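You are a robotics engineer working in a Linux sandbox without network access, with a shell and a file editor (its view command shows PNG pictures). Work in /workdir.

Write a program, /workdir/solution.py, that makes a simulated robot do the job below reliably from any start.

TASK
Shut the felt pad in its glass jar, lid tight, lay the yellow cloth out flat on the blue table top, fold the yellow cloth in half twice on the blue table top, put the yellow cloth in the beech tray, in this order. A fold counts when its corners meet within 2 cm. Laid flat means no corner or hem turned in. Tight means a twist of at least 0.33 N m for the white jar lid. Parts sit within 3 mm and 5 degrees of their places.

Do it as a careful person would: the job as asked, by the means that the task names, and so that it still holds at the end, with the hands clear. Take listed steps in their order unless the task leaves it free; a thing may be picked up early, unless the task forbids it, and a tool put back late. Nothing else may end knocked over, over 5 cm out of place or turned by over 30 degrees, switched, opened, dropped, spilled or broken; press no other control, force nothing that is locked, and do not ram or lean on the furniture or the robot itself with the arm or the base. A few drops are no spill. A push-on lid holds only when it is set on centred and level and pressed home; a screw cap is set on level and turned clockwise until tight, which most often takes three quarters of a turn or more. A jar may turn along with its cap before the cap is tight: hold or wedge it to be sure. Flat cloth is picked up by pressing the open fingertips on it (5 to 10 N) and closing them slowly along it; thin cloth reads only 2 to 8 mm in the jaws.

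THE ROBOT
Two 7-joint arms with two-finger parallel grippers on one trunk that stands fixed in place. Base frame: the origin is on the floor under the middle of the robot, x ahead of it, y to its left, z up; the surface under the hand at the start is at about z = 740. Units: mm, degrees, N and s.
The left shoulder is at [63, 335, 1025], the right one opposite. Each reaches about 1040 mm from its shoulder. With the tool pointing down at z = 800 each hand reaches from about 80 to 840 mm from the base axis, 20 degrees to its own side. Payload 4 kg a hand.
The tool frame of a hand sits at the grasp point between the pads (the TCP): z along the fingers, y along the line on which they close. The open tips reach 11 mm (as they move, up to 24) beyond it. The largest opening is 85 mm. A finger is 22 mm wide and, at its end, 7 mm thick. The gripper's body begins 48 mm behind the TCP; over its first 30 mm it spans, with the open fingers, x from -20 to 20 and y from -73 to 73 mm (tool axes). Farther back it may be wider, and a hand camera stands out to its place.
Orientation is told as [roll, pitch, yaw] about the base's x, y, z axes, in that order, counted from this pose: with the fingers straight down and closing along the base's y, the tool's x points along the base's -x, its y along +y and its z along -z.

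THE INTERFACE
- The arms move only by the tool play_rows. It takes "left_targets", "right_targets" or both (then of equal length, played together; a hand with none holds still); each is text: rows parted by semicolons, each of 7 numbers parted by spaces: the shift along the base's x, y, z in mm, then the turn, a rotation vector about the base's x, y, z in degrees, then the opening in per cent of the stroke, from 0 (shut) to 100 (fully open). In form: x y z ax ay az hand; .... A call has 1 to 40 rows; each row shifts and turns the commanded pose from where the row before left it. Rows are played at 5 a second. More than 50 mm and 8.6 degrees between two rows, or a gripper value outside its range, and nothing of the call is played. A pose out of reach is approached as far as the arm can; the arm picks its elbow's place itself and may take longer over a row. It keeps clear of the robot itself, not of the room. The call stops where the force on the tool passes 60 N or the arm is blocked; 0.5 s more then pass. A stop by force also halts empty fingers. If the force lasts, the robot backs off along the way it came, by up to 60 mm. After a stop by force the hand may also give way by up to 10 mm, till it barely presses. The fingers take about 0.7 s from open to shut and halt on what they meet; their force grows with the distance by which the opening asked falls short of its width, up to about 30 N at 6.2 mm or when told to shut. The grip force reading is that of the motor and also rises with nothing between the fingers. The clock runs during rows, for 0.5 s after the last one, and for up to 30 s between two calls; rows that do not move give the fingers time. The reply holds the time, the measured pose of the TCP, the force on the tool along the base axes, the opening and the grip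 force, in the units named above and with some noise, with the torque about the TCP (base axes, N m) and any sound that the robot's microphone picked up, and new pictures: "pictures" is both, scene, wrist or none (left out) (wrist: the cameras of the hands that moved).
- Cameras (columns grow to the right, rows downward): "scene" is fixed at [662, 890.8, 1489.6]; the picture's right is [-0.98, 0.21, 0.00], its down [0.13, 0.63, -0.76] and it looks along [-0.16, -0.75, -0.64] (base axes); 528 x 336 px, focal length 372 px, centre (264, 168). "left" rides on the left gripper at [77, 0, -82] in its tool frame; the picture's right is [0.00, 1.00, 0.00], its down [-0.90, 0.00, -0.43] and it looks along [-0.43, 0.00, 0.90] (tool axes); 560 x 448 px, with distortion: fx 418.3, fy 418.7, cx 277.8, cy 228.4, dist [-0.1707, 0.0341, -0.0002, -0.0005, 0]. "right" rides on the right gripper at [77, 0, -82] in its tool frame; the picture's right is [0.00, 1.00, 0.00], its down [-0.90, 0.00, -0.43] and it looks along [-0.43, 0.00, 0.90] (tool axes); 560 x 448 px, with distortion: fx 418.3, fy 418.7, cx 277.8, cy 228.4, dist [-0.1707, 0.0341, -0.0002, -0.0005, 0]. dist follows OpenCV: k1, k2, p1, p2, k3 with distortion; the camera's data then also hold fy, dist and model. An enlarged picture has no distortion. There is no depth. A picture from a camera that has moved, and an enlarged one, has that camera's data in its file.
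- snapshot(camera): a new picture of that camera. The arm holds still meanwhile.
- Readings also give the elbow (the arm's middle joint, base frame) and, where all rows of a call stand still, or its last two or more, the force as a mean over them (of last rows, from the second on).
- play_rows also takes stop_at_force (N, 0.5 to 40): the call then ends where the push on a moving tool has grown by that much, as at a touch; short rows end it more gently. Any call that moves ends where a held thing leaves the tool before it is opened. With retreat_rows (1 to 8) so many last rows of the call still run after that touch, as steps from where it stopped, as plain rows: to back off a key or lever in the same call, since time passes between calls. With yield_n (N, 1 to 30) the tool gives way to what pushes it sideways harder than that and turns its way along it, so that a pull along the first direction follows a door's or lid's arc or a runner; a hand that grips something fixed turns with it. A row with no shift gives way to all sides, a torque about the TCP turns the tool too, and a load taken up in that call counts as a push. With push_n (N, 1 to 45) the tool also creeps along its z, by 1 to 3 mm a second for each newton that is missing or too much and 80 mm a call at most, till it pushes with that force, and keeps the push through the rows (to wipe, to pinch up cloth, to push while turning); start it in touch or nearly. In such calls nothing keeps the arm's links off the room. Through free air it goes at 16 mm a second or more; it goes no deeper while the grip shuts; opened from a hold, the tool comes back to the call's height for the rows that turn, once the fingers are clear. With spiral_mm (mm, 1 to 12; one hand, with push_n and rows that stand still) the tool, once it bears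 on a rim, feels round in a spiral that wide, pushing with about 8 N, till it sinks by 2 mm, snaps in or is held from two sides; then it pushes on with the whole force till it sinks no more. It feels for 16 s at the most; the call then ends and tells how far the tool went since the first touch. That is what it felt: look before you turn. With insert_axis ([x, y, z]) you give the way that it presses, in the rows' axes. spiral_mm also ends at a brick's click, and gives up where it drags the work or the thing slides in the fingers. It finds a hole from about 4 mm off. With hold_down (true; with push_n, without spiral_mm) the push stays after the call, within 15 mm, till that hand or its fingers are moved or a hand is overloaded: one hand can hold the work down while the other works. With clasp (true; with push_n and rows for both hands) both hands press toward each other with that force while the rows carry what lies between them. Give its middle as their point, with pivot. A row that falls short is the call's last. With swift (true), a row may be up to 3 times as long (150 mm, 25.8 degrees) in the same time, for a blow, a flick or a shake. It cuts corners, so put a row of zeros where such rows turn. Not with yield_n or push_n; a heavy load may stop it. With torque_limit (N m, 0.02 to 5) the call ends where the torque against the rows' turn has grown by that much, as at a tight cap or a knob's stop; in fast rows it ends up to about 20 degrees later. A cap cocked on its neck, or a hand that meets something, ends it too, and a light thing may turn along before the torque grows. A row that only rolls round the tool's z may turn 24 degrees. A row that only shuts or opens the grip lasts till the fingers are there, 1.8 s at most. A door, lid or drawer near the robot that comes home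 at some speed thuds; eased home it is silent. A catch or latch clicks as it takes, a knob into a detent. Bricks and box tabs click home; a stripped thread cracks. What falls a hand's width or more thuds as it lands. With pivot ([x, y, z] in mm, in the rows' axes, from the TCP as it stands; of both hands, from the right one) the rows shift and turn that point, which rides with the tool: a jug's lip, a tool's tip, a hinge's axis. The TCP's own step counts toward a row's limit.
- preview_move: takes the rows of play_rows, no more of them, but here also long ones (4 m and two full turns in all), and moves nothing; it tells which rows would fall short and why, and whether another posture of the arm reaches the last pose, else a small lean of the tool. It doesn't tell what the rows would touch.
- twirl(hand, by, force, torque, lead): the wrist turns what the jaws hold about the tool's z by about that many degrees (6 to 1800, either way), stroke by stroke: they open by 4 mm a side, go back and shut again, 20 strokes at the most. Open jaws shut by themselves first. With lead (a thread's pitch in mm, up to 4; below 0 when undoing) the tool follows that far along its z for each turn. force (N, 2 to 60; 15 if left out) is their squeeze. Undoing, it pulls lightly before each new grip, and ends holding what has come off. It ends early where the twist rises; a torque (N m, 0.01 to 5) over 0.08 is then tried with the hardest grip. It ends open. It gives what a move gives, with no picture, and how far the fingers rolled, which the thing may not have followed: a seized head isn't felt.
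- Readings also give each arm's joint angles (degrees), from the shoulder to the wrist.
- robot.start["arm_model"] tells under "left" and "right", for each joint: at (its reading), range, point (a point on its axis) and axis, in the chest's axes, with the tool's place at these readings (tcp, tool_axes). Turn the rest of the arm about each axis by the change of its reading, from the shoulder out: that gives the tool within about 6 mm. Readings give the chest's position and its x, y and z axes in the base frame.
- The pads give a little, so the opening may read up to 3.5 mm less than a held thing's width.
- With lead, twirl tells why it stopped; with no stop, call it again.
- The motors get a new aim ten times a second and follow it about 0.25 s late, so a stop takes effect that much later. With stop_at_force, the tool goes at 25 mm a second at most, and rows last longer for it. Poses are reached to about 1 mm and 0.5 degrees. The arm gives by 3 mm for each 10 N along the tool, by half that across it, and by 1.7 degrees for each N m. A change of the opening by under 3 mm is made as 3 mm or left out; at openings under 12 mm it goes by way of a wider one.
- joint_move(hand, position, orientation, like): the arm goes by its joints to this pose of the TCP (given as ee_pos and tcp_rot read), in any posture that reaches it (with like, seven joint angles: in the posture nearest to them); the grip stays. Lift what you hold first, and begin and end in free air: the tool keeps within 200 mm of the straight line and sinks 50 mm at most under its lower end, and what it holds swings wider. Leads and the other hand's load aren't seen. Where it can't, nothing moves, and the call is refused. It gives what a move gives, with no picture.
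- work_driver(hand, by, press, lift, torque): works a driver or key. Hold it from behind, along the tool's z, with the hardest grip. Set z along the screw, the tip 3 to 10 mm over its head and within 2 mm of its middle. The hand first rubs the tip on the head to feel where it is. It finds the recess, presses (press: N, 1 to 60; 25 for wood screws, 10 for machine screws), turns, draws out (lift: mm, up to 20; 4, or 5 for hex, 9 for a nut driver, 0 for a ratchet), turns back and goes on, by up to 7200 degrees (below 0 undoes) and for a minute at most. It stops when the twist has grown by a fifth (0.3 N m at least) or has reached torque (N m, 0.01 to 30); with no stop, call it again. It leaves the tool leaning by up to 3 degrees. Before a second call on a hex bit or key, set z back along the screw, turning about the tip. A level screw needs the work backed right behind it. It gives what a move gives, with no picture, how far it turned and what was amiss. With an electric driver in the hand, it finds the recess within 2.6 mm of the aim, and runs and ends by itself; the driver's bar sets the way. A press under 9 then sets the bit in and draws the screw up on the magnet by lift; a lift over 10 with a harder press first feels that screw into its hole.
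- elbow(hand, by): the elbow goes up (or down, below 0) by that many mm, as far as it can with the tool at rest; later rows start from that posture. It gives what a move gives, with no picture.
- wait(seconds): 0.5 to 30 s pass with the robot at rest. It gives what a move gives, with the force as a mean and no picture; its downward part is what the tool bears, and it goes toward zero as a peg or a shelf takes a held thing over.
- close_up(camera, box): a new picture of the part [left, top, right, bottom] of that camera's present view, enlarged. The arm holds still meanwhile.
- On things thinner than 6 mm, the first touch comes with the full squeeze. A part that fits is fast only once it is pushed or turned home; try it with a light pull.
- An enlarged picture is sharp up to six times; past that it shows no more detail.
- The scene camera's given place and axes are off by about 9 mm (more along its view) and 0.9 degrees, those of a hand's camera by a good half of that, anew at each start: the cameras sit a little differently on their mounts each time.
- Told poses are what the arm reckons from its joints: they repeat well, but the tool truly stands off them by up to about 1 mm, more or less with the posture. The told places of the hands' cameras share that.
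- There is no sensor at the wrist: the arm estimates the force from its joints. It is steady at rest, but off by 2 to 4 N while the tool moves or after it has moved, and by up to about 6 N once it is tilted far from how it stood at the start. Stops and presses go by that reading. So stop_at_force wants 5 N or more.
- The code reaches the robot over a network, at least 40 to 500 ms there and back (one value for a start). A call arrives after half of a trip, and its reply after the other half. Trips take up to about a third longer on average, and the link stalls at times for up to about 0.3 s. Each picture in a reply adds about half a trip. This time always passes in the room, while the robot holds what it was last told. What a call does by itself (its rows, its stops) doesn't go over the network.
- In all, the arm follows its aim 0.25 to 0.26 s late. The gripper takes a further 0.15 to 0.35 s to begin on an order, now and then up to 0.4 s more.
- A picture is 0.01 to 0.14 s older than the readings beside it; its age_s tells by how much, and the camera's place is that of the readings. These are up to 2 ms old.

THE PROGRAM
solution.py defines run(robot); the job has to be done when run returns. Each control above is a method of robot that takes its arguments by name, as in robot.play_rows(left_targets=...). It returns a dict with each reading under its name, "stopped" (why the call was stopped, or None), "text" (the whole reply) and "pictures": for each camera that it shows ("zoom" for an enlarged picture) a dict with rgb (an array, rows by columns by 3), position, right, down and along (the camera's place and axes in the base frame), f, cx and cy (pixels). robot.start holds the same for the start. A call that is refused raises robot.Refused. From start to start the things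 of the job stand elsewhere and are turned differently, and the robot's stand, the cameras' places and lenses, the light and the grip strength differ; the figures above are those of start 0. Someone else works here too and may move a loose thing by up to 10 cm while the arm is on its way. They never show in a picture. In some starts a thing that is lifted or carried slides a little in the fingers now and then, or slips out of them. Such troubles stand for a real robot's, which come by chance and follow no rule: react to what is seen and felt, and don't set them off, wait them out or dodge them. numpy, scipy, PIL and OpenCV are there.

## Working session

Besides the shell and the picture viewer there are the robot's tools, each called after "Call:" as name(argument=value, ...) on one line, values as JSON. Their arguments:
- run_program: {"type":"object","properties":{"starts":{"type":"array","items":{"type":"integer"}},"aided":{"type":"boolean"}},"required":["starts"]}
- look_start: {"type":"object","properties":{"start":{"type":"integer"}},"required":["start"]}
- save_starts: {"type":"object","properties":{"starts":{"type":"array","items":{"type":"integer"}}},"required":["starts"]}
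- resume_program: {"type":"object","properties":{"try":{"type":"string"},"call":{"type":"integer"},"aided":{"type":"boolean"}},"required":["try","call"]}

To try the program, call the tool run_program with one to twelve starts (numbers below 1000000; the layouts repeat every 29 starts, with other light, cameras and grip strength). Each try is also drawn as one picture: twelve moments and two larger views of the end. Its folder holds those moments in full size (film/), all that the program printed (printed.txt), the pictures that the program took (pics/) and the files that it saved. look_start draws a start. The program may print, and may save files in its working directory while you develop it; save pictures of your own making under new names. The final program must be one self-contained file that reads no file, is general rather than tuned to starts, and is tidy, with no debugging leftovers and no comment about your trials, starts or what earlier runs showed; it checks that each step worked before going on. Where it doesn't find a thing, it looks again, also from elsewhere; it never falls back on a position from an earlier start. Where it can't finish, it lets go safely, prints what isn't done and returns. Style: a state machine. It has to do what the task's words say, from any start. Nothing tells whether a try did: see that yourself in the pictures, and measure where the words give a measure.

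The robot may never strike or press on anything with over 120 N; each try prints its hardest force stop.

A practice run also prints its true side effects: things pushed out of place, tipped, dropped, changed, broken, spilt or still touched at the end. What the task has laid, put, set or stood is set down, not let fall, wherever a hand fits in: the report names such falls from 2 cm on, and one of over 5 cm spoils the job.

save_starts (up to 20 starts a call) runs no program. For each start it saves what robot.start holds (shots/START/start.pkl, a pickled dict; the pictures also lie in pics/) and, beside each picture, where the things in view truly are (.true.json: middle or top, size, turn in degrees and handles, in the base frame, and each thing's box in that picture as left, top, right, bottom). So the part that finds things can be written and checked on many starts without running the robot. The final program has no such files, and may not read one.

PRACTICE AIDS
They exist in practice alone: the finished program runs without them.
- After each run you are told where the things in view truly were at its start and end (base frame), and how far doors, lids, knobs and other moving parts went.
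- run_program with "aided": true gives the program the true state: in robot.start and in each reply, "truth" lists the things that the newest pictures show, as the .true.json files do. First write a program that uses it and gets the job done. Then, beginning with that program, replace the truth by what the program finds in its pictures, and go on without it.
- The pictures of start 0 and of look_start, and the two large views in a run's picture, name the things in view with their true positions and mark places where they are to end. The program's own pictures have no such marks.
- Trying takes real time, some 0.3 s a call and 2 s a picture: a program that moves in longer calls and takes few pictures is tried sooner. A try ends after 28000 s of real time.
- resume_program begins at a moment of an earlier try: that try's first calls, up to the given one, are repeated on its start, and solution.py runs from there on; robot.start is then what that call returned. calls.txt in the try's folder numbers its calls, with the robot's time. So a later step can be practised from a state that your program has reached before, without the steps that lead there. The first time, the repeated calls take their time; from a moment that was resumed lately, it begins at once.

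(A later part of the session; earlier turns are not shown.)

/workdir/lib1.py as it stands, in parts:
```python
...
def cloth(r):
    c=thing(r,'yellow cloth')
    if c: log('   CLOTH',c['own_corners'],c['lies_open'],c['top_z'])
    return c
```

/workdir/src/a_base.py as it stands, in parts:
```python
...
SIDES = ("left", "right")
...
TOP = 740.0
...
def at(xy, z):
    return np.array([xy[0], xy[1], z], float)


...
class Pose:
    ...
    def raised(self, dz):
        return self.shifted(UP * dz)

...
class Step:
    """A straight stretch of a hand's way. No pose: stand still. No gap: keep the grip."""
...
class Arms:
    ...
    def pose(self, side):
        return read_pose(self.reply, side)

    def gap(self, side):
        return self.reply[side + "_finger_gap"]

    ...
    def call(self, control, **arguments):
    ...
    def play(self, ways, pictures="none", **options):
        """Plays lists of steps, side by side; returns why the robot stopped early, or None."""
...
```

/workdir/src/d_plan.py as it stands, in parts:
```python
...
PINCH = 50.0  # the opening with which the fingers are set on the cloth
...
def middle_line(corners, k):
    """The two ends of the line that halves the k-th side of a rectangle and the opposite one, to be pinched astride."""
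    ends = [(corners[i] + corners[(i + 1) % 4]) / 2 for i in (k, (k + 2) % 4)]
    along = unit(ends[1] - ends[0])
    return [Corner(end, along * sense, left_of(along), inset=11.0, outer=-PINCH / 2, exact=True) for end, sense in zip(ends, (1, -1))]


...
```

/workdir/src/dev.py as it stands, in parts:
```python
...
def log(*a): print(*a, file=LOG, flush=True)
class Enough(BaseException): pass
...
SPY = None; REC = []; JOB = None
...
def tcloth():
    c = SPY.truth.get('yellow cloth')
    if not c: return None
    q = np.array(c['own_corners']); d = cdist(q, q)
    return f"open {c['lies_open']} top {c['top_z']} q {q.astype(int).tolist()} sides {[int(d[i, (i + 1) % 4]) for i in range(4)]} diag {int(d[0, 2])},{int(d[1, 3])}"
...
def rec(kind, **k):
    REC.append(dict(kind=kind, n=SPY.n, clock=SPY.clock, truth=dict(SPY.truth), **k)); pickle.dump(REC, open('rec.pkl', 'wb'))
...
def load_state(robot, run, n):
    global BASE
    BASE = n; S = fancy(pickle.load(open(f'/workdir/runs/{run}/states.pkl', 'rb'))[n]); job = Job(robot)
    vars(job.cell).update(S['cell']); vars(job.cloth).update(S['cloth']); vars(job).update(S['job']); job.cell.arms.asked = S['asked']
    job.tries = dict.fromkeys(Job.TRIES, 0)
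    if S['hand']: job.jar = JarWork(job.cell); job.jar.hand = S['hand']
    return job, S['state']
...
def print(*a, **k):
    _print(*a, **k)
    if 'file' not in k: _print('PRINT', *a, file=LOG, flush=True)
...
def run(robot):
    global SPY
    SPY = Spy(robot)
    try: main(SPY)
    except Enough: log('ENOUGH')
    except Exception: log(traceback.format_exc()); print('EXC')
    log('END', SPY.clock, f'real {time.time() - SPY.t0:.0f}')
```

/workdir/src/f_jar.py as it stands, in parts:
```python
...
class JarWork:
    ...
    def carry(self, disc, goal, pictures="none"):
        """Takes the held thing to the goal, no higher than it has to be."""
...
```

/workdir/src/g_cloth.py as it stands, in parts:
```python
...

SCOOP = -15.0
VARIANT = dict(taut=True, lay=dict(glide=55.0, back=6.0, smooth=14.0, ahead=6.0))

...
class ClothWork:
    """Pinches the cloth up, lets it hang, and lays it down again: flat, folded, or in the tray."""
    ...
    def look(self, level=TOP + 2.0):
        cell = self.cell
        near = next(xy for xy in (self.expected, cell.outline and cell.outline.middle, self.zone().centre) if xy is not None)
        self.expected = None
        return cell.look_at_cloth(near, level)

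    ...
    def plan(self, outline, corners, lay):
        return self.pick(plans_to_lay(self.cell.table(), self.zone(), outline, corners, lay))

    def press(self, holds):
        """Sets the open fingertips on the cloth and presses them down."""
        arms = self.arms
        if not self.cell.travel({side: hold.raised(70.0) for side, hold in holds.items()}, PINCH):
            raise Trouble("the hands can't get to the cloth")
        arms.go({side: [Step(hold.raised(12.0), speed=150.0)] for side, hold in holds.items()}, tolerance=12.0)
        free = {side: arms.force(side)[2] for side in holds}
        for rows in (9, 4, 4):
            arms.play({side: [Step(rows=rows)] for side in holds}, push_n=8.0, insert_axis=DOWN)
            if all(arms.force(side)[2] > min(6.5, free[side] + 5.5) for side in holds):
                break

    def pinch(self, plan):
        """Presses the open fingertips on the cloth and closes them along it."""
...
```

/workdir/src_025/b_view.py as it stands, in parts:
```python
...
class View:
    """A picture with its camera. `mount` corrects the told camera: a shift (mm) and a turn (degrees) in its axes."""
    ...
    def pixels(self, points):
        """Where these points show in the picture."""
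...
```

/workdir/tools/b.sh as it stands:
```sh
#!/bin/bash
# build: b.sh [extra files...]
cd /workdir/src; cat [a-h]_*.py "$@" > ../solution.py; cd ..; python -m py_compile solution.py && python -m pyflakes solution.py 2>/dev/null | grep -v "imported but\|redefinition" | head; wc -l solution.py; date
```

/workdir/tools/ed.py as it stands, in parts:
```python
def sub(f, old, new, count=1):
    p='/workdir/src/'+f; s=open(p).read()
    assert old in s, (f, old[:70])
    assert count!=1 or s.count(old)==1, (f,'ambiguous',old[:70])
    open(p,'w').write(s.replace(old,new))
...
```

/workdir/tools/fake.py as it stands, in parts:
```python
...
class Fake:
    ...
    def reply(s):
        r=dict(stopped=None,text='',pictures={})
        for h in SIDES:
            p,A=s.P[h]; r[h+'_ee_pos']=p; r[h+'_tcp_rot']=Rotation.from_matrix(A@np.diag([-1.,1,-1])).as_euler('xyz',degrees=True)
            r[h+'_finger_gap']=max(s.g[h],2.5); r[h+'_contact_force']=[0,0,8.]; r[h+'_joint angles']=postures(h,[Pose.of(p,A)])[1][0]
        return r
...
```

```bash
cd /workdir && cat tools/show3.py; python tools/sum.py 028 | head -80; W=180 python tools/show3.py 028
```

```text
# tiles: strip before fold 2, packet after it, packet in the tray
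exec(open('/workdir/tools/show.py').read().split("if __name__")[0])
tiles=[]
for d in sorted(sum([glob.glob(f'/workdir/runs/{a}*' if 'start' not in a else f'/workdir/runs/{a}') for a in sys.argv[1:]],[]),key=lambda d:int(d.split('start')[1])):
    if not os.path.exists(d+'/rec.pkl'): continue
    R=pickle.load(open(d+'/rec.pkl','rb')); s=d.split('start')[1]
    for i,r in enumerate(R[:-1]):
        if r['kind']=='plan' and r['fold'] and len(r['holds'])==2 and Outline(R[i-1]['points']).share<0.6 and R[i+1]['kind']=='look':
            t=[tile(R[i-1],r,s),tile(R[i+1],None,s)]
            t.append(tile(R[i+3],None,s) if i+3<len(R) and R[i+2]['kind']=='plan' and R[i+2]['fold'] and R[i+3]['kind']=='look' else t[0]*0)
            tiles+=t
grid(tiles,int(os.environ.get('C',9)))
028 1 <search 16> <pad 69> <lid 96> <tighte 150> <park 216> <flatte 216> 0.26 {a} [113S t-1 w90] >207 0.84 {b} [329S t-4 w-90] >339 0.98 {a} [315S t0 w90] >318 0.96 {b} [326S t1 w-90] >334 1.01F [FOLD 331 t-0 w90] <second 468> 0.51(est 4 true 9,10) [FOLD 166 t90 w90] <stow 515> 0.33(est 61 true max 189) <flatte 524> 0.33 {a} [143S t34 w90] >147 0.34 {b} [217S t111 w90] >361 0.31 {a} [0 t-87 w0] 0.51 {b} [320S t29 w90] >374 0.57 {a} [331S t33 w-90] >345 0.99F {b} [345S t-2 w90] >355 0.95 {a} [350S t-0 w-90] >359 1.02F {b} [352S t0 w90] >355
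028 2 <search 16> <pad 61> <lid 84> <tighte 132> <park 203> <flatte 221> 0.25 {b} [121S t3 w90] >179 0.61 {a} [280 t-25 w-180] 0.87 {b}x [312S t-6 w-90] >334 0.97 {a} [299S t-0 w90] >305 0.98 {b} [328S t0 w-90] >333 1.02 {a} [305S t1 w90] >309 1.01F [FOLD 333 t0 w90] <second 544> 0.50(est 2 true 5,6) [FOLD 164 t90 w90] <stow 587> 0.26(est 15 true max 69) [0 t16 w111] <check 626> 0.26(est 111 true max 187) <flatte 630> 0.27 {b} [223 t-81 w90] 0.28 {a} [223S t-2 w-90] >289 0.40 {b} [0 t2 w0] 0.40 {a} [285S t-1 w90] >359 0.62 {b} [330S t51 w-90] >343 0.97 {a} [326S t-1 w90] >345
028 3 <search 16> <pad 64> <lid 89> <tighte 147> <park 217> <flatte 239> 0.21 {a} [91S t29 w90] >120 0.54 {b} [261 t-74 w90] 0.75 {a} [333S t5 w-90] >339 1.01F [FOLD 330 t-0 w90] <second 443> 0.51(est 7 true 4,5) [FOLD 165 t90 w90] <stow 490> 0.29(est 46 true max 194) <flatte 498> 0.30 {b} [164S t-35 w90] >192 0.46 {a} [158 t-31 w-158] 0.61 {b} [0 t-94 w-180] 0.28 {a} [245 t26 w-90] 0.40 {b} [277 t5 w-90] 0.40 {a} [291S t-3 w-90] >371 0.50 {b} [347S t1 w90] >359 0.98 {a} [350S t1 w-90] >354 1.01F [FOLD 351 t-0 w90] <second 932> 0.51(est 5 true 4,8) [FOLD 154 t-90 w90] <stow 978> 0.30(est 38 true max 168) [0 t-9 w82] <check 1020> 0.34(est 114 true max 223) <flatte 1025>
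028 5 <search 17> <pad 86> <lid 113> <tighte 170> <park 234> <flatte 254> 0.19 {a} [116S t23 w90] >169 0.46 {b} [170 t101 w90] 0.56 {a} [325S t91 w90] >331 0.98 {b} [349S t4 w-90] >358 0.91 {a} [352S t-1 w90] >356 0.97 {b} [350S t1 w-90] >355 0.99 {a} [351S t1 w90] LOST >374 0.39 {b} [290 t-81 w90] 0.79 {a} [339S t20 w-90] >340 0.99 {b} [318S t0 w90] >332 0.97 {a}xxxxxxxxxxxxxxxx [328S t2 w-90] >336 0.93 {b} [312S t0 w90] >317 1.00 {a} [328S t1 w-90] >334
028 6 <search 16> <pad 64> <lid 90> <tighte 136> <park 201> <flatte 220> 0.26 {b} [120S t-132 w90] >224 0.41 {a} [287 t29 w-90] 0.94 {b} [320S t-4 w90] >323 0.41 {a} [302S t-14 w90] >321 0.84 {b} [327S t-10 w-90] >331 1.01F [FOLD 332 t-0 w90] <second 511> 0.51(est 6 true 6,9) [FOLD 163 t-90 w90] <stow 558> 0.30(est 34 true max 150) [0 t20 w103] <check 605> 0.27(est 89 true max 193) <flatte 610> 0.28 {a}xxxxxxxxxxxxx [157S t-139 w90] >279 0.80 {b} [344S t14 w-90] >361 1.00 {a} [329S t0 w90] >331 0.98 {b} [346S t4 w-90] >357 1.00F [FOLD 351 t-1 w90] <second 862> 0.51(est 4 true 6,11) [FOLD 154 t-90 w90] <stow 906> 0.30(est 35 true max 196) [0 t8 w103] <check 947> 0.39(est 123 true max 264) <flatte 951>
028 9 <search 16> <pad 63> <free_t 63> 0.27(est None true max 292) [0 t-33 w90] <search 99> <pad 110> <lid 137> <tighte 185> <park 246> <flatte 264> 0.27 {a} [248 t-50 w90] 0.45 {b} [182 t-19 w-180] 0.72 {a} [310S t-4 w-90] >316 0.97 {b} [353S t-2 w90] >360 1.01F [FOLD 353 t-0 w90] <second 485> 0.51(est 5 true 3,3) [FOLD 155 t90 w90] <stow 529> 0.26(est 5 true max 16) [0 t-21 w71] <check 567> 0.26(est 11 true max 8) !The job is done.!
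028 11 <search 16> <pad 70> <lid 99> <tighte 149> <park 211> <flatte 235> 0.21 {a}xx [182S t-59 w-180] >366 0.44 {b} [340S t4 w-180] >367 0.47 {a} [164 t65 w0] 0.53 {b} [322S t3 w90] >326 0.99 {a} [349S t89 w0] >356 0.99 {b} [336S t2 w-180] >338 1.00 {a} [348S t-0 w0] >351 1.00F [FOLD 352 t-89 w90] <second 708> 0.50(est 4 true 11,14) [FOLD 153 t-87 w90] <stow 763> 0.25(est 3 true max 15) [0 t20 w105] <check 812> 0.27(est 11 true max 15) !The job is done.!
028 12 <search 16> <pad 62> <lid 86> <tighte 134> <park 203> <flatte 221> 0.20 {b} [167S t34 w-90] >282 0.29 {a} [268 t-31 w90] 0.57 {b} [307S t96 w90] >327 0.96 {a} [334S t3 w-90] >338 1.00F [FOLD 330 t-0 w90] <second 451> 0.50(est 5 true 4,5) [FOLD 165 t91 w90] <stow 495> 0.26(est 3 true max 15) [0 t20 w111] <check 535> 0.20(est 49 true max 77) <flatte 539> 0.21 {b} [101S t-103 w90] >110 0.35 {a} [192S t21 w-90] >275 0.51 {b} [0 t-84 w-180] 0.47 {a} [308S t-1 w90] >347 0.77 {b} [292 t16 w-90] 0.83 {a} [343S t-93 w90] >350 0.78 {b} [318S t2 w-90] >325 0.97 {a} [318S t-1 w90] LOST >375
028 14 <search 16> <pad 76> <lid 106> !lid: the lid did not sit level on the jar! <search 163> <pad 176> <lid 176> <tighte 234> <park 305> <flatte 328> 0.27 {b} [162S t35 w-90] >263 0.53 {a} [302 t-70 w90] 0.67 {b} [311S t104 w90] >312 0.89 {a} [309S t0 w-90] >315 0.98 {b} [347S t-93 w90] >349 0.97 {a} [340S t6 w-90] >349 1.00 {b} [305S t-3 w90] >315 0.92 {a} [351S t-1 w-90] >357 1.00F [FOLD 354 t-2 w90] <second 856> 0.51(est 9 true 4,6) [FOLD 155 t90 w90] <stow 910> 0.26(est 5 true max 58) [0 t3 w97] <check 964> 0.18(est 59 true max 77) <flatte 969>
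028 17 <search 16> <pad 65> <lid 94> <tighte 143> <park 222> <flatte 241> 0.21 {a} [130S t-17 w-90] >337 0.43 {b} [328S t4 w-90] LOST >374 0.22 {a} [305S t110 w90] >313 0.30 {b} [290S t-6 w90] >369 0.38 {a} [0 t-18 w-180] 0.57 {b} [302S t28 w-90] >332 0.70 {a} [352S t12 w90] >357 0.96 {b} [346S t-2 w-90] >355 0.98 {a} [353S t1 w90] >355 1.00F [FOLD 354 t-0 w90] <second 730> 0.51(est 7 true 8,8) [FOLD 155 t90 w90] <stow 772> 0.30(est 33 true max 120) [0 t12 w102] <check 812> 0.32(est 94 true max 244) <flatte 817> 0.33 {b} [189S t-89 w90] >262 0.40 {a} [189S t132 w90] LOST >365
028 19 <search 17> <pad 71> <lid 102> <tighte 152> <park 219> <flatte 242> 0.21 {a}x [104S t-86 w90] >104 0.29 {b} [147S t16 w90] >208 0.35 {a} [198S t-29 w-90] >261 0.67 {b} [276 t35 w90] 0.77 {a} [333S t-6 w-90] >350 0.98 {b} [305S t-1 w90] >307 0.99 {a} [343S t-1 w-90] >351 0.97 {b} [327S t1 w90] >329 0.98 {a} [344S t1 w-90] >351 0.94 {b} [350S t-1 w90] !flatten: the fingers caught no cloth! 0.90 {a} [348S t-8 w90] >357 0.89 {b} [352S t7 w-90] >355 0.93 {a} [348S t-1 w90] >356 0.94 {b} [349S t1 w-90] >356
028 22 <search 17> <pad 85> <lid 112> <tighte 162> <park 229> <flatte 251> 0.21 {b} [168S t-33 w-180] >367 0.37 {a}xx [275 t34 w0] 0.73 {b} [204 t-18 w-180] 0.79 {a}x [306S t-88 w-180] >319 0.81 {b} [327S t-9 w0] >339 0.90 {a}x [327S t-2 w-180] >333 1.00F [FOLD 330 t-90 w90] <second 651> 0.53(est 27 true 28,38)xx [FOLD 175 t3 w0] <stow 700> 0.31(est 47 true max 177) <flatte 710> 0.31 {b} [126S t5 w0] >132 0.30 {a} [166S t4 w-180] >198 0.71 {b} [0 t3 w0] 0.35 {a} [265S t77 w0] >297
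```

View /workdir/out/m.png

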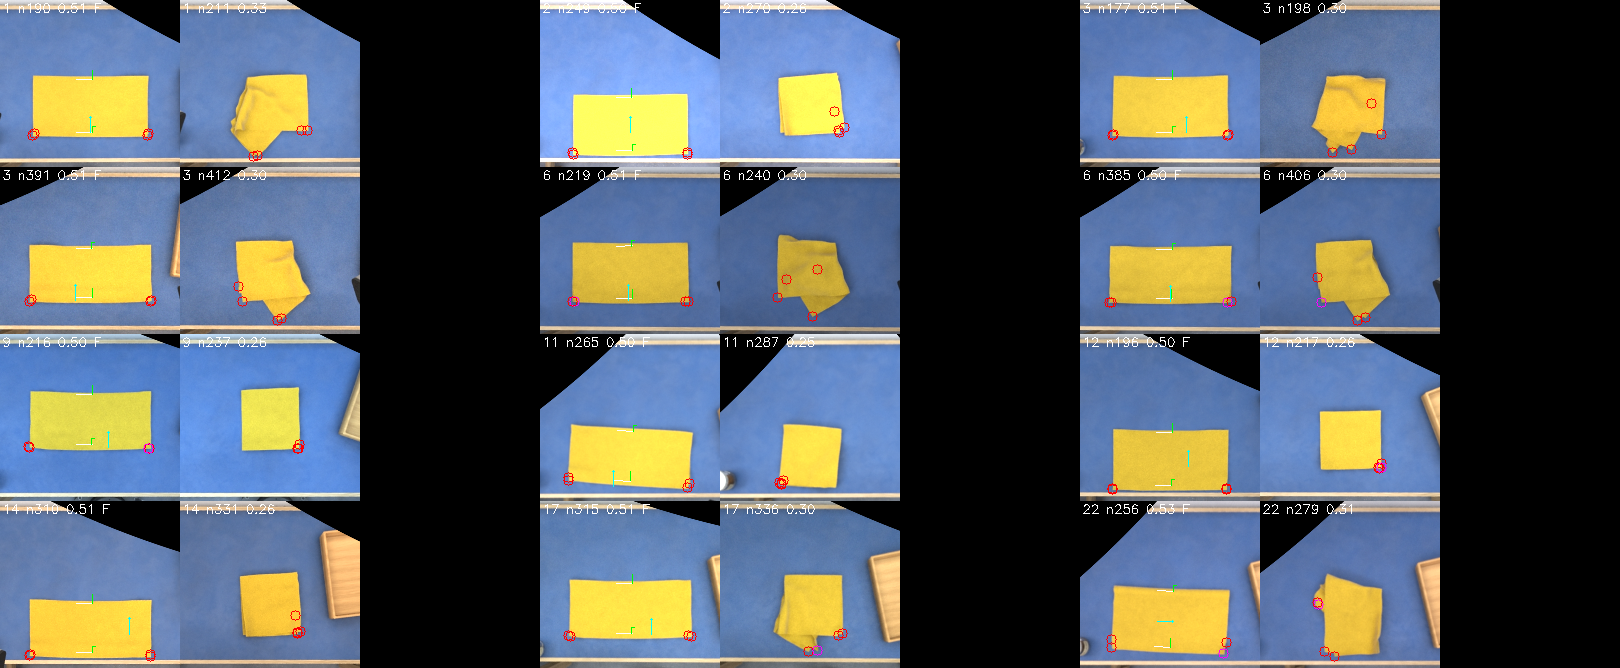

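```bash
cd /workdir && grep -n "STATE second" runs/028_*/log.txt | cut -c1-100; awk '/STATE second_fold/{c++} c==1' runs/028_start6/log.txt | head -34 | cut -c1-260
```

```text
runs/028_start1/log.txt:203:STATE second_fold n=187 t=467.8 real=714
runs/028_start11/log.txt:279:STATE second_fold n=262 t=708.5 real=1285
runs/028_start12/log.txt:207:STATE second_fold n=193 t=451.1 real=736
runs/028_start14/log.txt:333:STATE second_fold n=307 t=856.0 real=1501
runs/028_start17/log.txt:341:STATE second_fold n=312 t=729.6 real=1495
runs/028_start2/log.txt:263:STATE second_fold n=246 t=544.0 real=864
runs/028_start22/log.txt:265:STATE second_fold n=253 t=651.3 real=1119
runs/028_start3/log.txt:185:STATE second_fold n=174 t=443.0 real=769
runs/028_start3/log.txt:396:STATE second_fold n=388 t=932.4 real=2086
runs/028_start6/log.txt:232:STATE second_fold n=216 t=511.2 real=854
runs/028_start6/log.txt:401:STATE second_fold n=382 t=861.8 real=1762
runs/028_start9/log.txt:228:STATE second_fold n=213 t=485.3 real=818
STATE second_fold n=216 t=511.2 real=854
[218] 516.4s 22r travel<look {'pictures': 'wrist'} |l [ 413.9  501.8 1060.2] h25 l[0 0] F[ 0.6  0.5 -0.4] Mz0.03 gap 85.2/0 |r [ 490.4  -66.1 1244.8] h32 l[23 15] F[-0.2 -2.8 -0.4] Mz0.04 gap 84.8/0
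  LOOK share 0.509 whole True flat False sides [357. 185. 361. 184.] miss 6 TRUE open 0.52 top 751.0 q [[495, -191, 742], [494, 165, 751], [495, 171, 743], [497, -182, 741]] sides [356, 10, 353, 9] diag 362,347
[219] Nones close_up _look<second_fold {'camera': 'right', 'box': [115, 46, 430, 326]}
[221] 522.8s 13r retire<rehearse  |r [ 416.6 -499.4 1060.4] h-25 l[0 0] F[-0.1  0.9  0.4] Mz-0.01 gap 84.8/0
  PLAN fold True span 163->0.0 cost 29 turn -90 way 90 edge [-128 -157] l[-123 -148] cl0 tilt24 r[-124   13] cl0 tilt0
[224] 527.5s 18r travel<press  |l [506.8 -11.1 832.9] h1 l[24  0] F[1.  1.1 0.4] Mz-0.01 gap 50.4/0 |r [668.2 -10.6 831.7] h0 l[0 0] F[-0.8  1.  -1.5] Mz-0.17 gap 50.0/0
[225] 528.5s 2r press<pinch  |l [505.7 -12.3 776.5] h1 l[24  0] F[ 1.2 -0.4 -0.4] Mz0.22 gap 50.4/0 |r [667.9 -10.  773. ] h1 l[0 0] F[-1.2  0.7  0. ] Mz0.13 gap 50.0/0
[226] 531.0s 9r press<pinch {'push_n': 8.0} |l [506.9 -12.4 766.9] h1 l[24  0] F[1.  0.4 7.9] Mz0.19 gap 50.8/2 |r [668.  -10.2 762.7] h1 l[0 0] F[-2.7 -0.1  7.7] Mz-0.23 gap 50.4/2
[227] 540.5s 12r pinch<lay_down {'push_n': 8.0} |l [506.4 -12.6 769.1] h1 l[24  0] F[2.2 1.1 8.6] Mz0.15 gap 5.6/8 |r [668.8  -8.3 766. ] h1 l[0 0] F[-1.3  1.4  8. ] Mz-0.03 gap 4.8/10
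[228] 544.6s 17r follow<lay_down  |l [536.9  87.8 985.6] h-90 l[  0 -24] F[-0.7  0.2  0.4] Mz0.14 gap 2.4/40 |r [538.  -77.1 981.6] h-90 l[0 0] F[-2.3  1.4  0.4] Mz-0.13 gap 4.8/8
[229] 546.3s 5r follow<lay_down  |l [388.8  76.7 991.4] h-90 l[  0 -24] F[0.5 0.1 0.4] Mz-0.06 gap 2.4/40 |r [389.4 -86.8 988.4] h-90 l[0 0] F[-1.   0.2  0.2] Mz-0.11 gap 4.8/8
[230] 547.8s wait lay_down<fold {'seconds': 0.8}
[231] 551.2s 13r follow<lay_down  |l [630.9  77.5 800.3] h-90 l[  0 -24] F[ 1.  -1.3  0.2] Mz0.03 gap 2.4/40 |r [631.9 -86.1 798. ] h-90 l[0 0] F[-1.1  0.7  0.5] Mz-0.15 gap 4.8/8
[232] 553.2s 3r follow<lay_down  |l [650.4  77.2 771.6] h-90 l[  0 -24] F[0.5 1.3 0.6] Mz0.08 gap 2.4/40 |r [651.5 -82.4 773.2] h-90 l[0 0] F[-3.8  2.4  4. ] Mz0.04 gap 4.0/40
[233] 554.7s 4r release<lay_down {'push_n': 4.0} |l [650.5  77.2 770. ] h-90 l[  0 -24] F[-0.3  1.3  3.9] Mz0.1 gap 2.4/40 |r [651.5 -82.3 773.2] h-90 l[0 0] F[-3.5  1.9  4.2] Mz0.04 gap 4.0/40
[234] 556.9s 8r release<lay_down {'push_n': 4.0} |l [675.3  76.  766. ] h-90 l[  0 -24] F[-0.2  0.9  5. ] Mz0.21 gap 50.4/0 |r [676.  -84.2 764.6] h-89 l[0 0] F[-0.3  1.4  1. ] Mz-0.08 gap 49.6/0
[235] 558.2s 3r release<lay_down  |l [675.1  75.9 834.4] h-90 l[  0 -24] F[ 0.5 -0.7  0.3] Mz-0.07 gap 50.4/0 |r [675.7 -84.5 834.2] h-89 l[0 0] F[0.1 1.4 0. ] Mz-0.24 gap 49.6/0
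STATE stow n=235 t=558.2 real=995
[237] 563.2s 21r travel<look {'pictures': 'wrist'} |l [ 416.1  501.7 1059.3] h26 l[0 0] F[0.  0.7 0.5] Mz-0.01 gap 85.2/0 |r [ 525.3 -417.2 1187.7] h-10 l[25 -4] F[-1.6 -1.3 -1.4] Mz-0.05 gap 85.2/0
[239] 566.6s 12r travel<look {'pictures': 'wrist'} |r [ 488.6  -65.9 1245.4] h32 l[24 15] F[-1.  -1.4 -0.7] Mz-0.13 gap 85.2/0
  LOOK share 0.299 whole True flat False sides [192. 219. 181. 182.] miss 34 TRUE open 0.31 top 773.0 q [[506, 92, 741], [562, 65, 741], [594, -30, 741], [448, -15, 741]] sides [62, 100, 146, 121] diag 150,139
[240] Nones close_up _look<stow {'camera': 'right', 'box': [164, 63, 374, 293]}
[242] 570.5s 13r retire<rehearse  |r [ 415.9 -499.4 1059.6] h-25 l[0 0] F[-1.  -0.6  0.7] Mz-0.21 gap 85.2/0
  PLAN fold False span 0->0.0 cost 61 turn 20 way 103 edge [ 330 -113] r[-136    8] cl-97 tilt8
[245] 575.5s 20r travel<press  |r [681.6  10.5 832.8] h84 l[1 8] F[-0.8  1.5 -1. ] Mz-0.13 gap 50.4/0
[246] 576.5s 2r press<pinch  |r [681.4   9.8 773.9] h84 l[1 8] F[-2.3 -0.7  0.1] Mz-0.34 gap 50.4/0
[247] 579.0s 9r press<pinch {'push_n': 8.0} |r [682.1  10.7 763.2] h84 l[1 8] F[-4.  -0.8  8. ] Mz-0.13 gap 50.8/2
[248] 586.9s 12r pinch<lay_down {'push_n': 8.0} |r [665.4  13.2 766.7] h83 l[2 8] F[-0.5  0.9  8.2] Mz-0.09 gap 4.0/10
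[249] 590.1s 9r follow<lay_down  |r [ 535.9 -133.5  977.6] h103 l[0 0] F[-0.9  0.4  0.5] Mz-0.18 gap 2.0/40
[250] 593.0s 11r follow<lay_down  |r [ 426.4 -479.6  987.2] h103 l[0 0] F[ 1.1  0.3 -0.4] Mz-0.21 gap 2.0/40
[251] 594.4s wait lay_down<stow {'seconds': 0.8}
[252] 598.2s 12r follow<lay_down  |r [ 662.1 -425.4  804.3] h103 l[0 0] F[-1.1 -0.3 -0.8] Mz-0.08 gap 2.0/40
[253] 599.6s 3r follow<lay_down  |r [ 681.5 -419.2  775.4] h103 l[0 0] F[-0.2  0.5  1. ] Mz-0.11 gap 2.0/40
```

```bash
cd /workdir && cat tools/show.py; python - <<'E'
import pickle,glob
import numpy as np
R=pickle.load(open('/workdir/runs/028_start6/rec.pkl','rb'))
for r in R:
    if r['kind']=='look':
        t=r['truth']['yellow cloth']
print(t)
E
```

```text
# show.py run[:from[:to]] ... : top views of the looks with the plans
exec(open('/workdir/tools/v0.py').read())
def tile(r,plan,name,W=int(os.environ.get('W',300))):
    T=Table(*r['top']); v=View(r['view']['picture'],r['view']['mount'],r['view']['cast'])
    sc=560/W; O=Outline(r['points']); c=T.point(T.local(O.middle)[0],0); H=int(520/sc)
    uu,vv=np.meshgrid((np.arange(W)-W/2)*sc,(H/2-np.arange(H))*sc); xy=c+uu[...,None]*T.u+vv[...,None]*T.v
    im=np.clip(v.sample(v.picture['rgb'],xy,TOP+2)*1.35,0,255).astype(np.uint8)[:,:,::-1].copy()
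    px=lambda p:(int((p[:2]-c)@T.u/sc+W/2),int(H/2-(p[:2]-c)@T.v/sc))
    t=r['truth'].get('yellow cloth')
    if t:
        for p in np.array(t['own_corners']): cv2.circle(im,px(p),5,(0,0,255) if p[2]<748 else (255,0,255),1)
    if plan:
        for s,(p,cl) in plan['holds'].items():
            cv2.line(im,px(p-cl*(GATHER+25)),px(p+cl*(25-GATHER)),(255,255,255),1); cv2.putText(im,s[0],px(p),0,0.45,(0,255,0),1)
        cv2.arrowedLine(im,px(plan['edge']),px(plan['edge']+plan['way']*50),(255,255,0),1)
    cv2.putText(im,f"{name} n{r['n']} {O.share:.2f}"+(' S' if plan and plan['span'] else '')+(' F' if plan and plan['fold'] else ''),(2,12),0,0.42,(255,255,255),1)
    return im
if __name__=='__main__':
    tiles=[]
    for a in sys.argv[1:]:
        run,*rng=a.split(':'); R=pickle.load(open(f'/workdir/runs/{run}/rec.pkl','rb'))
        L=[(r,R[i+1] if i+1<len(R) and R[i+1]['kind']=='plan' else None) for i,r in enumerate(R) if r['kind']=='look']
        L=L[int(rng[0]) if rng and rng[0] else 0:int(rng[1]) if len(rng)>1 else None]
        tiles+=[tile(r,p,run.split('start')[1]) for r,p in L]
    grid(tiles,int(os.environ.get('C',5)))
{'name': 'yellow cloth', 'centre': [575.0, -465.0, 758.0], 'corners': [[409.0, -441.0, 741.0], [514.0, -629.0, 741.0], [702.0, -447.0, 766.0], [695.0, -341.0, 760.0]], 'top_z': 796.0, 'own_corners': [[409.0, -441.0, 741.0], [516.0, -379.0, 758.0], [514.0, -365.0, 747.0], [514.0, -629.0, 741.0]], 'lies_open': 0.39}
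```

```bash
cd /workdir && cp -r src src_028 && python - <<'E'
import sys; sys.path.insert(0,'/workdir/tools')
from ed import *
sub('src/d_plan.py','''inset=11.0, outer=-PINCH / 2, exact=True) for end, sense in zip(ends, (1, -1))]''','''inset=INSET(along * sense), outer=-PINCH / 2, exact=True) for end, sense in zip(ends, (1, -1))]


INSET = lambda way: 11.0''')
sub('src/g_cloth.py','push_n=8.0','push_n=PUSH',2)
sub('src/g_cloth.py','SCOOP = -15.0','SCOOP = -15.0\nPUSH = 8.0')
E
cat tools/ed.py | head -20
cat > src/exp6.py <<'E'

STOP = lambda name, clock: name == 'flatten' or name == 'stow' and not P.get('stow') and (JOB.cloth.look(TOP + 7.) and True)
P = dict(run='028_start3', n=174, open=26., crease=11., push=8.)
def main(robot):
    global INSET, PUSH, JOB
    JOB, state = load_state(robot, P['run'], P['n'])
    PUSH = P['push']; crease = JOB.cloth.crease
    INSET = lambda way: P['open'] if way @ crease > 0 else P['crease']
    JOB.run(state)
E
tools/b.sh dev.py exp6.py
```

```text
def sub(f, old, new, count=1):
    p='/workdir/src/'+f; s=open(p).read()
    assert old in s, (f, old[:70])
    assert count!=1 or s.count(old)==1, (f,'ambiguous',old[:70])
    open(p,'w').write(s.replace(old,new))
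def between(f, a, b, new):
    p='/workdir/src/'+f; s=open(p).read()
    i=s.index(a); j=s.index(b,i) if b else len(s)
    open(p,'w').write(s[:i]+new+s[j:])
1944 solution.py
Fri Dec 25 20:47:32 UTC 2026Traceback (most recent call last):
  File "<stdin>", line 3, in <module>
  File "/workdir/tools/ed.py", line 2, in sub
    p='/workdir/src/'+f; s=open(p).read()
                           ~~~~^^^
FileNotFoundError: [Errno 2] No such file or directory: '/workdir/src/src/d_plan.py'
```

Call:
resume_program(try="028_start3", call=174, aided=true)

```text
start 3: the program ran to its end; ended at 495 s after 22 calls; force stops 0; side effects: none; picture: runs/029_start3/film.png
truly, at the start (base frame, mm): glass jar middle [612.0, 37.0, 770.0], turned 30.0 degrees; felt pad middle [754.0, 148.0, 752.0], turned -19.0 degrees; white jar lid middle [623.0, 242.0, 747.0], turned 144.0 degrees; yellow cloth middle [683.0, -120.0, 764.0], its own corners [[663.0, -126.0, 741.0], [650.0, -242.0, 741.0], [787.0, -109.0, 741.0], [732.0, 23.0, 749.0]], 22% lying open; blue table top top [700.0, -140.0, 740.0], turned 90.0 degrees; cloth tray top [734.0, -454.0, 746.0], turned -98.0 degrees
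truly, at the end (base frame, mm): glass jar middle [503.0, 322.0, 770.0], turned -49.0 degrees; white jar lid middle [503.0, 322.0, 796.0], turned 130.0 degrees; yellow cloth middle [615.0, -4.0, 752.0], its own corners [[547.0, -124.0, 741.0], [596.0, -97.0, 741.0], [481.0, 46.0, 741.0], [487.0, -26.0, 744.0]], 31% lying open; blue table top top [700.0, -140.0, 740.0], turned 90.0 degrees; cloth tray top [734.0, -454.0, 746.0], turned -98.0 degrees; short maple divider middle [415.0, 542.0, 769.0], turned -90.0 degrees; short maple divider middle [415.0, 572.0, 769.0], turned -90.0 degrees; short maple divider middle [415.0, 602.0, 769.0], turned -90.0 degrees; short maple divider middle [415.0, 632.0, 769.0], turned -90.0 degrees; short maple divider middle [415.0, 662.0, 769.0], turned -90.0 degrees; slotted holder middle [415.0, 632.0, 750.0], turned -90.0 degrees; short maple divider middle [415.0, 692.0, 769.0], turned -90.0 degrees; short maple divider middle [415.0, 722.0, 769.0], turned -90.0 degrees
```

```bash
cd /workdir && python - <<'E'
import sys; sys.path.insert(0,'/workdir/tools')
from ed import *
sub('d_plan.py','''inset=11.0, outer=-PINCH / 2, exact=True) for end, sense in zip(ends, (1, -1))]''','''inset=INSET(along * sense), outer=-PINCH / 2, exact=True) for end, sense in zip(ends, (1, -1))]


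INSET = lambda way: 11.0''')
sub('g_cloth.py','push_n=8.0','push_n=PUSH',2)
sub('g_cloth.py','SCOOP = -15.0','SCOOP = -15.0\nPUSH = 8.0')
E
cat > tools/r.sh <<'E'
#!/bin/bash
# short view of the newest run's log
d=$(ls -dt /workdir/runs/*/ | head -1)
grep -E "LOOK|PLAN|pinch<lay|follow<|PRINT|Error|now" $d/log.txt | sed -E 's/\{[^}]*\}//; s/ Mz[-0-9.]+//g; s/ F\[[^]]*\]//g' | cut -c1-${W:-190}
E
chmod +x tools/r.sh; tools/b.sh dev.py exp6.py
```

```text
1948 solution.py
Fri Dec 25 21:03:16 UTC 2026
```

Call:
resume_program(try="028_start3", call=174, aided=true)

```text
start 3: the program ran to its end; ended at 497 s after 22 calls; force stops 0; side effects: none; picture: runs/030_start3/film.png
truly, at the start (base frame, mm): glass jar middle [612.0, 37.0, 770.0], turned 30.0 degrees; felt pad middle [754.0, 148.0, 752.0], turned -19.0 degrees; white jar lid middle [623.0, 242.0, 747.0], turned 144.0 degrees; yellow cloth middle [683.0, -120.0, 764.0], its own corners [[663.0, -126.0, 741.0], [650.0, -242.0, 741.0], [787.0, -109.0, 741.0], [732.0, 23.0, 749.0]], 22% lying open; blue table top top [700.0, -140.0, 740.0], turned 90.0 degrees; cloth tray top [734.0, -454.0, 746.0], turned -98.0 degrees
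truly, at the end (base frame, mm): glass jar middle [503.0, 322.0, 770.0], turned -49.0 degrees; white jar lid middle [503.0, 322.0, 796.0], turned 130.0 degrees; yellow cloth middle [619.0, -8.0, 750.0], its own corners [[561.0, -135.0, 741.0], [547.0, -89.0, 741.0], [487.0, 51.0, 741.0], [481.0, 17.0, 742.0]], 31% lying open; blue table top top [700.0, -140.0, 740.0], turned 90.0 degrees; cloth tray top [734.0, -454.0, 746.0], turned -98.0 degrees; short maple divider middle [415.0, 542.0, 769.0], turned -90.0 degrees; short maple divider middle [415.0, 572.0, 769.0], turned -90.0 degrees; short maple divider middle [415.0, 602.0, 769.0], turned -90.0 degrees; short maple divider middle [415.0, 632.0, 769.0], turned -90.0 degrees; short maple divider middle [415.0, 662.0, 769.0], turned -90.0 degrees; slotted holder middle [415.0, 632.0, 750.0], turned -90.0 degrees; short maple divider middle [415.0, 692.0, 769.0], turned -90.0 degrees; short maple divider middle [415.0, 722.0, 769.0], turned -90.0 degrees
```

```bash
cd /workdir && tools/r.sh; ls runs/030_start3 runs/030_start3/film
```

```text
  LOOK share 0.506 whole True flat False sides [354. 187. 359. 187.] miss 7 TRUE open 0.51 top 748.0 q [[537, 209, 743], [538, -149, 743], [541, -152, 741], [538, 204, 741]] sides [358, 4, 3
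  PLAN fold True span 150->0.0 cost 44 turn 90 way 90 edge [-115 -151] l[-165   13] cl-0 tilt8 r[-165 -136] cl-0 tilt32
[11] 472.4s 12r pinch<lay_down  |l [721.   30.5 766.6] h-0 l[9 0] gap 5.2/4 |r [561.2  31.8 767.2] h0 l[32  0] gap 4.0/3
[12] 476.8s 18r follow<lay_down  |l [592.6  82.9 979.5] h90 l[0 0] gap 2.3/25 |r [592.3 -79.7 984.4] h90 l[ 0 24] gap 2.3/26
[13] 479.2s 5r follow<lay_down  |l [444.4  63.9 987.3] h90 l[0 0] gap 2.3/25 |r [445.1 -97.3 990.3] h90 l[ 0 24] gap 2.3/24
[15] 484.8s 13r follow<lay_down  |l [679.4  65.4 797.7] h90 l[0 0] gap 2.3/24 |r [680.2 -95.3 799.9] h90 l[ 0 24] gap 2.3/25
[16] 486.2s 3r follow<lay_down  |l [700.   65.9 770.4] h90 l[0 0] gap 2.3/24 |r [700.8 -95.2 772.2] h90 l[ 0 24] gap 2.3/25
  LOOK share 0.302 whole True flat False sides [155. 186. 231. 214.] miss 70 TRUE open 0.31 top 775.0 q [[561, -135, 741], [547, -89, 741], [487, 51, 741], [481, 17, 742]] sides [48, 152, 34
runs/030_start3:
calls.txt
film
film.png
log.txt
pics
printed.txt
rec.pkl
solution.py
states.pkl

runs/030_start3/film:
00_442s.png
01_442s.png
02_442s.png
03_472s.png
04_472s.png
05_472s.png
06_472s.png
07_472s.png
08_472s.png
09_497s.png
10_497s.png
11_497s.png
```

```bash
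cd /workdir && cat > src/exp7.py <<'E'

def shot(A, tag):
    r = SPY.close_up(camera='scene', box=BOX)['pictures']['zoom']['rgb']
    cv2.imwrite(f'my_{tag}.png', r[:, :, ::-1])
    log('   now', tag, {s: (A.gap(s), A.reply[s + '_grasp_force']) for s in SIDES}, tcloth())
def probe(c, plan):
    global BOX
    A = c.arms; holds = plan.carry.holds
    v = View(SPY.snapshot(camera='scene')['pictures']['scene']); px = v.pixels(at(plan.carry.middle, TOP + 20.))[0]
    BOX = [int(x) for x in (px[0] - 50, px[1] - 32, px[0] + 50, px[1] + 32)]
    c.pinch(plan); shot(A, 0)
    A.call('wait', seconds=2.); shot(A, 1)
    A.play({s: [Step(gap=0., rows=4)] for s in holds}); shot(A, 2)
    for k, dz in enumerate((3., 5., 12., 20., 40., 60.)):
        A.play({s: [Step(A.pose(s).raised(dz), speed=40.), Step(rows=2)] for s in holds}, pictures='wrist'); shot(A, 3 + k)
    raise Enough()
ClothWork.lay_down = probe
E
sed -i 's/open=26\./open=11./' src/exp6.py; tools/b.sh dev.py exp6.py exp7.py; cat tools/mont.py | head -20
```

```text
1965 solution.py
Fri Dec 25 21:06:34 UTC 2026
import sys, cv2, numpy as np, os
# usage: mont.py out cols width files...
out,cols,w=sys.argv[1],int(sys.argv[2]),int(sys.argv[3]); ims=[]
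for f in sys.argv[4:]:
    im=cv2.imread(f); h=int(w*0.8); s=min(w/im.shape[1],h/im.shape[0])
    im=cv2.resize(im,None,fx=s,fy=s,interpolation=cv2.INTER_AREA if s<1 else cv2.INTER_CUBIC)
    c=np.zeros((h,w,3),np.uint8); c[:im.shape[0],:im.shape[1]]=im[:h,:w]
    cv2.putText(c,os.path.basename(f)[:-4],(3,14),0,0.5,(0,0,255),1); ims.append(c)
while len(ims)%cols: ims.append(ims[0]*0)
cv2.imwrite(out,np.vstack([np.hstack(ims[i:i+cols]) for i in range(0,len(ims),cols)]))
```

Call:
resume_program(try="028_start3", call=174, aided=true)

```text
start 3: the program ran to its end; ended at 454 s after 7 calls; force stops 0; side effects: none; picture: runs/031_start3/film.png
truly, at the start (base frame, mm): glass jar middle [612.0, 37.0, 770.0], turned 30.0 degrees; felt pad middle [754.0, 148.0, 752.0], turned -19.0 degrees; white jar lid middle [623.0, 242.0, 747.0], turned 144.0 degrees; yellow cloth middle [683.0, -120.0, 764.0], its own corners [[663.0, -126.0, 741.0], [650.0, -242.0, 741.0], [787.0, -109.0, 741.0], [732.0, 23.0, 749.0]], 22% lying open; blue table top top [700.0, -140.0, 740.0], turned 90.0 degrees; cloth tray top [734.0, -454.0, 746.0], turned -98.0 degrees
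truly, at the end (base frame, mm): glass jar middle [503.0, 322.0, 770.0], turned -49.0 degrees; white jar lid middle [503.0, 322.0, 796.0], turned 130.0 degrees; yellow cloth middle [624.0, 29.0, 742.0], its own corners [[537.0, 209.0, 743.0], [538.0, -149.0, 743.0], [541.0, -152.0, 741.0], [538.0, 204.0, 741.0]], 51% lying open; blue table top top [700.0, -140.0, 740.0], turned 90.0 degrees; cloth tray top [734.0, -454.0, 746.0], turned -98.0 degrees; red wedge middle [569.0, 635.0, 752.0], turned -90.0 degrees; beech tray middle [734.0, -454.0, 757.0], turned -98.0 degrees
EXC
```

```bash
cd /workdir && W=120 tools/r.sh; ls runs/031_start3 runs/031_start3/pics | tr '\n' ' '
```

```text
  LOOK share 0.506 whole True flat False sides [354. 186. 359. 187.] miss 7 TRUE open 0.51 top 748.0 q [[537, 209, 743],
IndexError: invalid index to scalar variable.
PRINT EXC
runs/031_start3: calls.txt film film.png log.txt pics printed.txt rec.pkl solution.py states.pkl  runs/031_start3/pics: 216_left.json 216_left.png 216_right.json 216_right.png 217_zoom.json 217_zoom.png 221_scene.json 221_scene.png 
```

```bash
cd /workdir && sed -i 's/px = v.pixels(at(plan.carry.middle, TOP + 20.))\[0\]/px = np.ravel(v.pixels(at(plan.carry.middle, TOP + 20.)))/' src/exp7.py; tools/b.sh dev.py exp6.py exp7.py
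```

```text
1965 solution.py
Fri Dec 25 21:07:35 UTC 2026
```

Call:
resume_program(try="028_start3", call=174, aided=true)

```text
start 3: the program ran to its end; ended at 490 s after 29 calls; force stops 0; side effects: buff cloth is still touched; picture: runs/032_start3/film.png
truly, at the start (base frame, mm): glass jar middle [612.0, 37.0, 770.0], turned 30.0 degrees; felt pad middle [754.0, 148.0, 752.0], turned -19.0 degrees; white jar lid middle [623.0, 242.0, 747.0], turned 144.0 degrees; yellow cloth middle [683.0, -120.0, 764.0], its own corners [[663.0, -126.0, 741.0], [650.0, -242.0, 741.0], [787.0, -109.0, 741.0], [732.0, 23.0, 749.0]], 22% lying open; blue table top top [700.0, -140.0, 740.0], turned 90.0 degrees; cloth tray top [734.0, -454.0, 746.0], turned -98.0 degrees
truly, at the end (base frame, mm): glass jar middle [503.0, 322.0, 770.0], turned -49.0 degrees; white jar lid middle [503.0, 322.0, 796.0], turned 130.0 degrees; yellow cloth middle [619.0, 33.0, 808.0], its own corners [[524.0, 80.0, 741.0], [531.0, -23.0, 742.0], [535.0, -32.0, 741.0], [530.0, 63.0, 741.0]], 20% lying open; blue table top top [700.0, -140.0, 740.0], turned 90.0 degrees
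```

```bash
cd /workdir && W=120 tools/r.sh; d=runs/032_start3; python tools/mont.py out/m.png 4 400 $d/my_{0,3,5,6,7,8}.png $(ls $d/pics/*_right.png | tail -6)
```

```text
  LOOK share 0.506 whole True flat False sides [354. 187. 359. 187.] miss 7 TRUE open 0.51 top 748.0 q [[537, 209, 743],
  PLAN fold True span 165->0.0 cost 39 turn 90 way 90 edge [-115 -151] l[-165   13] cl-0 tilt8 r[-165 -151] cl-0 tilt24
   now 0  open 0.47 top 767.0 q [[540, 190, 743], [534, -127, 743], [536, -130, 741], [542, 187, 741]] sides [317, 4, 31
   now 1  open 0.47 top 767.0 q [[540, 190, 743], [534, -127, 743], [536, -130, 741], [542, 187, 741]] sides [317, 4, 31
   now 2  open 0.47 top 767.0 q [[540, 190, 743], [534, -127, 743], [536, -130, 741], [542, 187, 741]] sides [317, 4, 31
   now 3  open 0.47 top 768.0 q [[539, 190, 743], [535, -128, 743], [537, -131, 741], [541, 187, 741]] sides [318, 4, 31
   now 4  open 0.46 top 769.0 q [[537, 191, 743], [537, -130, 743], [539, -133, 741], [539, 188, 741]] sides [321, 4, 32
   now 5  open 0.46 top 781.0 q [[536, 191, 743], [536, -128, 743], [540, -133, 741], [539, 187, 741]] sides [319, 6, 32
   now 6  open 0.44 top 801.0 q [[531, 182, 743], [537, -121, 743], [541, -127, 741], [534, 178, 741]] sides [303, 7, 30
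   now 7  open 0.37 top 841.0 q [[523, 155, 743], [538, -98, 743], [542, -104, 741], [526, 149, 741]] sides [253, 7, 253
   now 8  open 0.2 top 900.0 q [[524, 80, 741], [531, -23, 742], [535, -32, 741], [530, 63, 741]] sides [103, 9, 95, 18]
```

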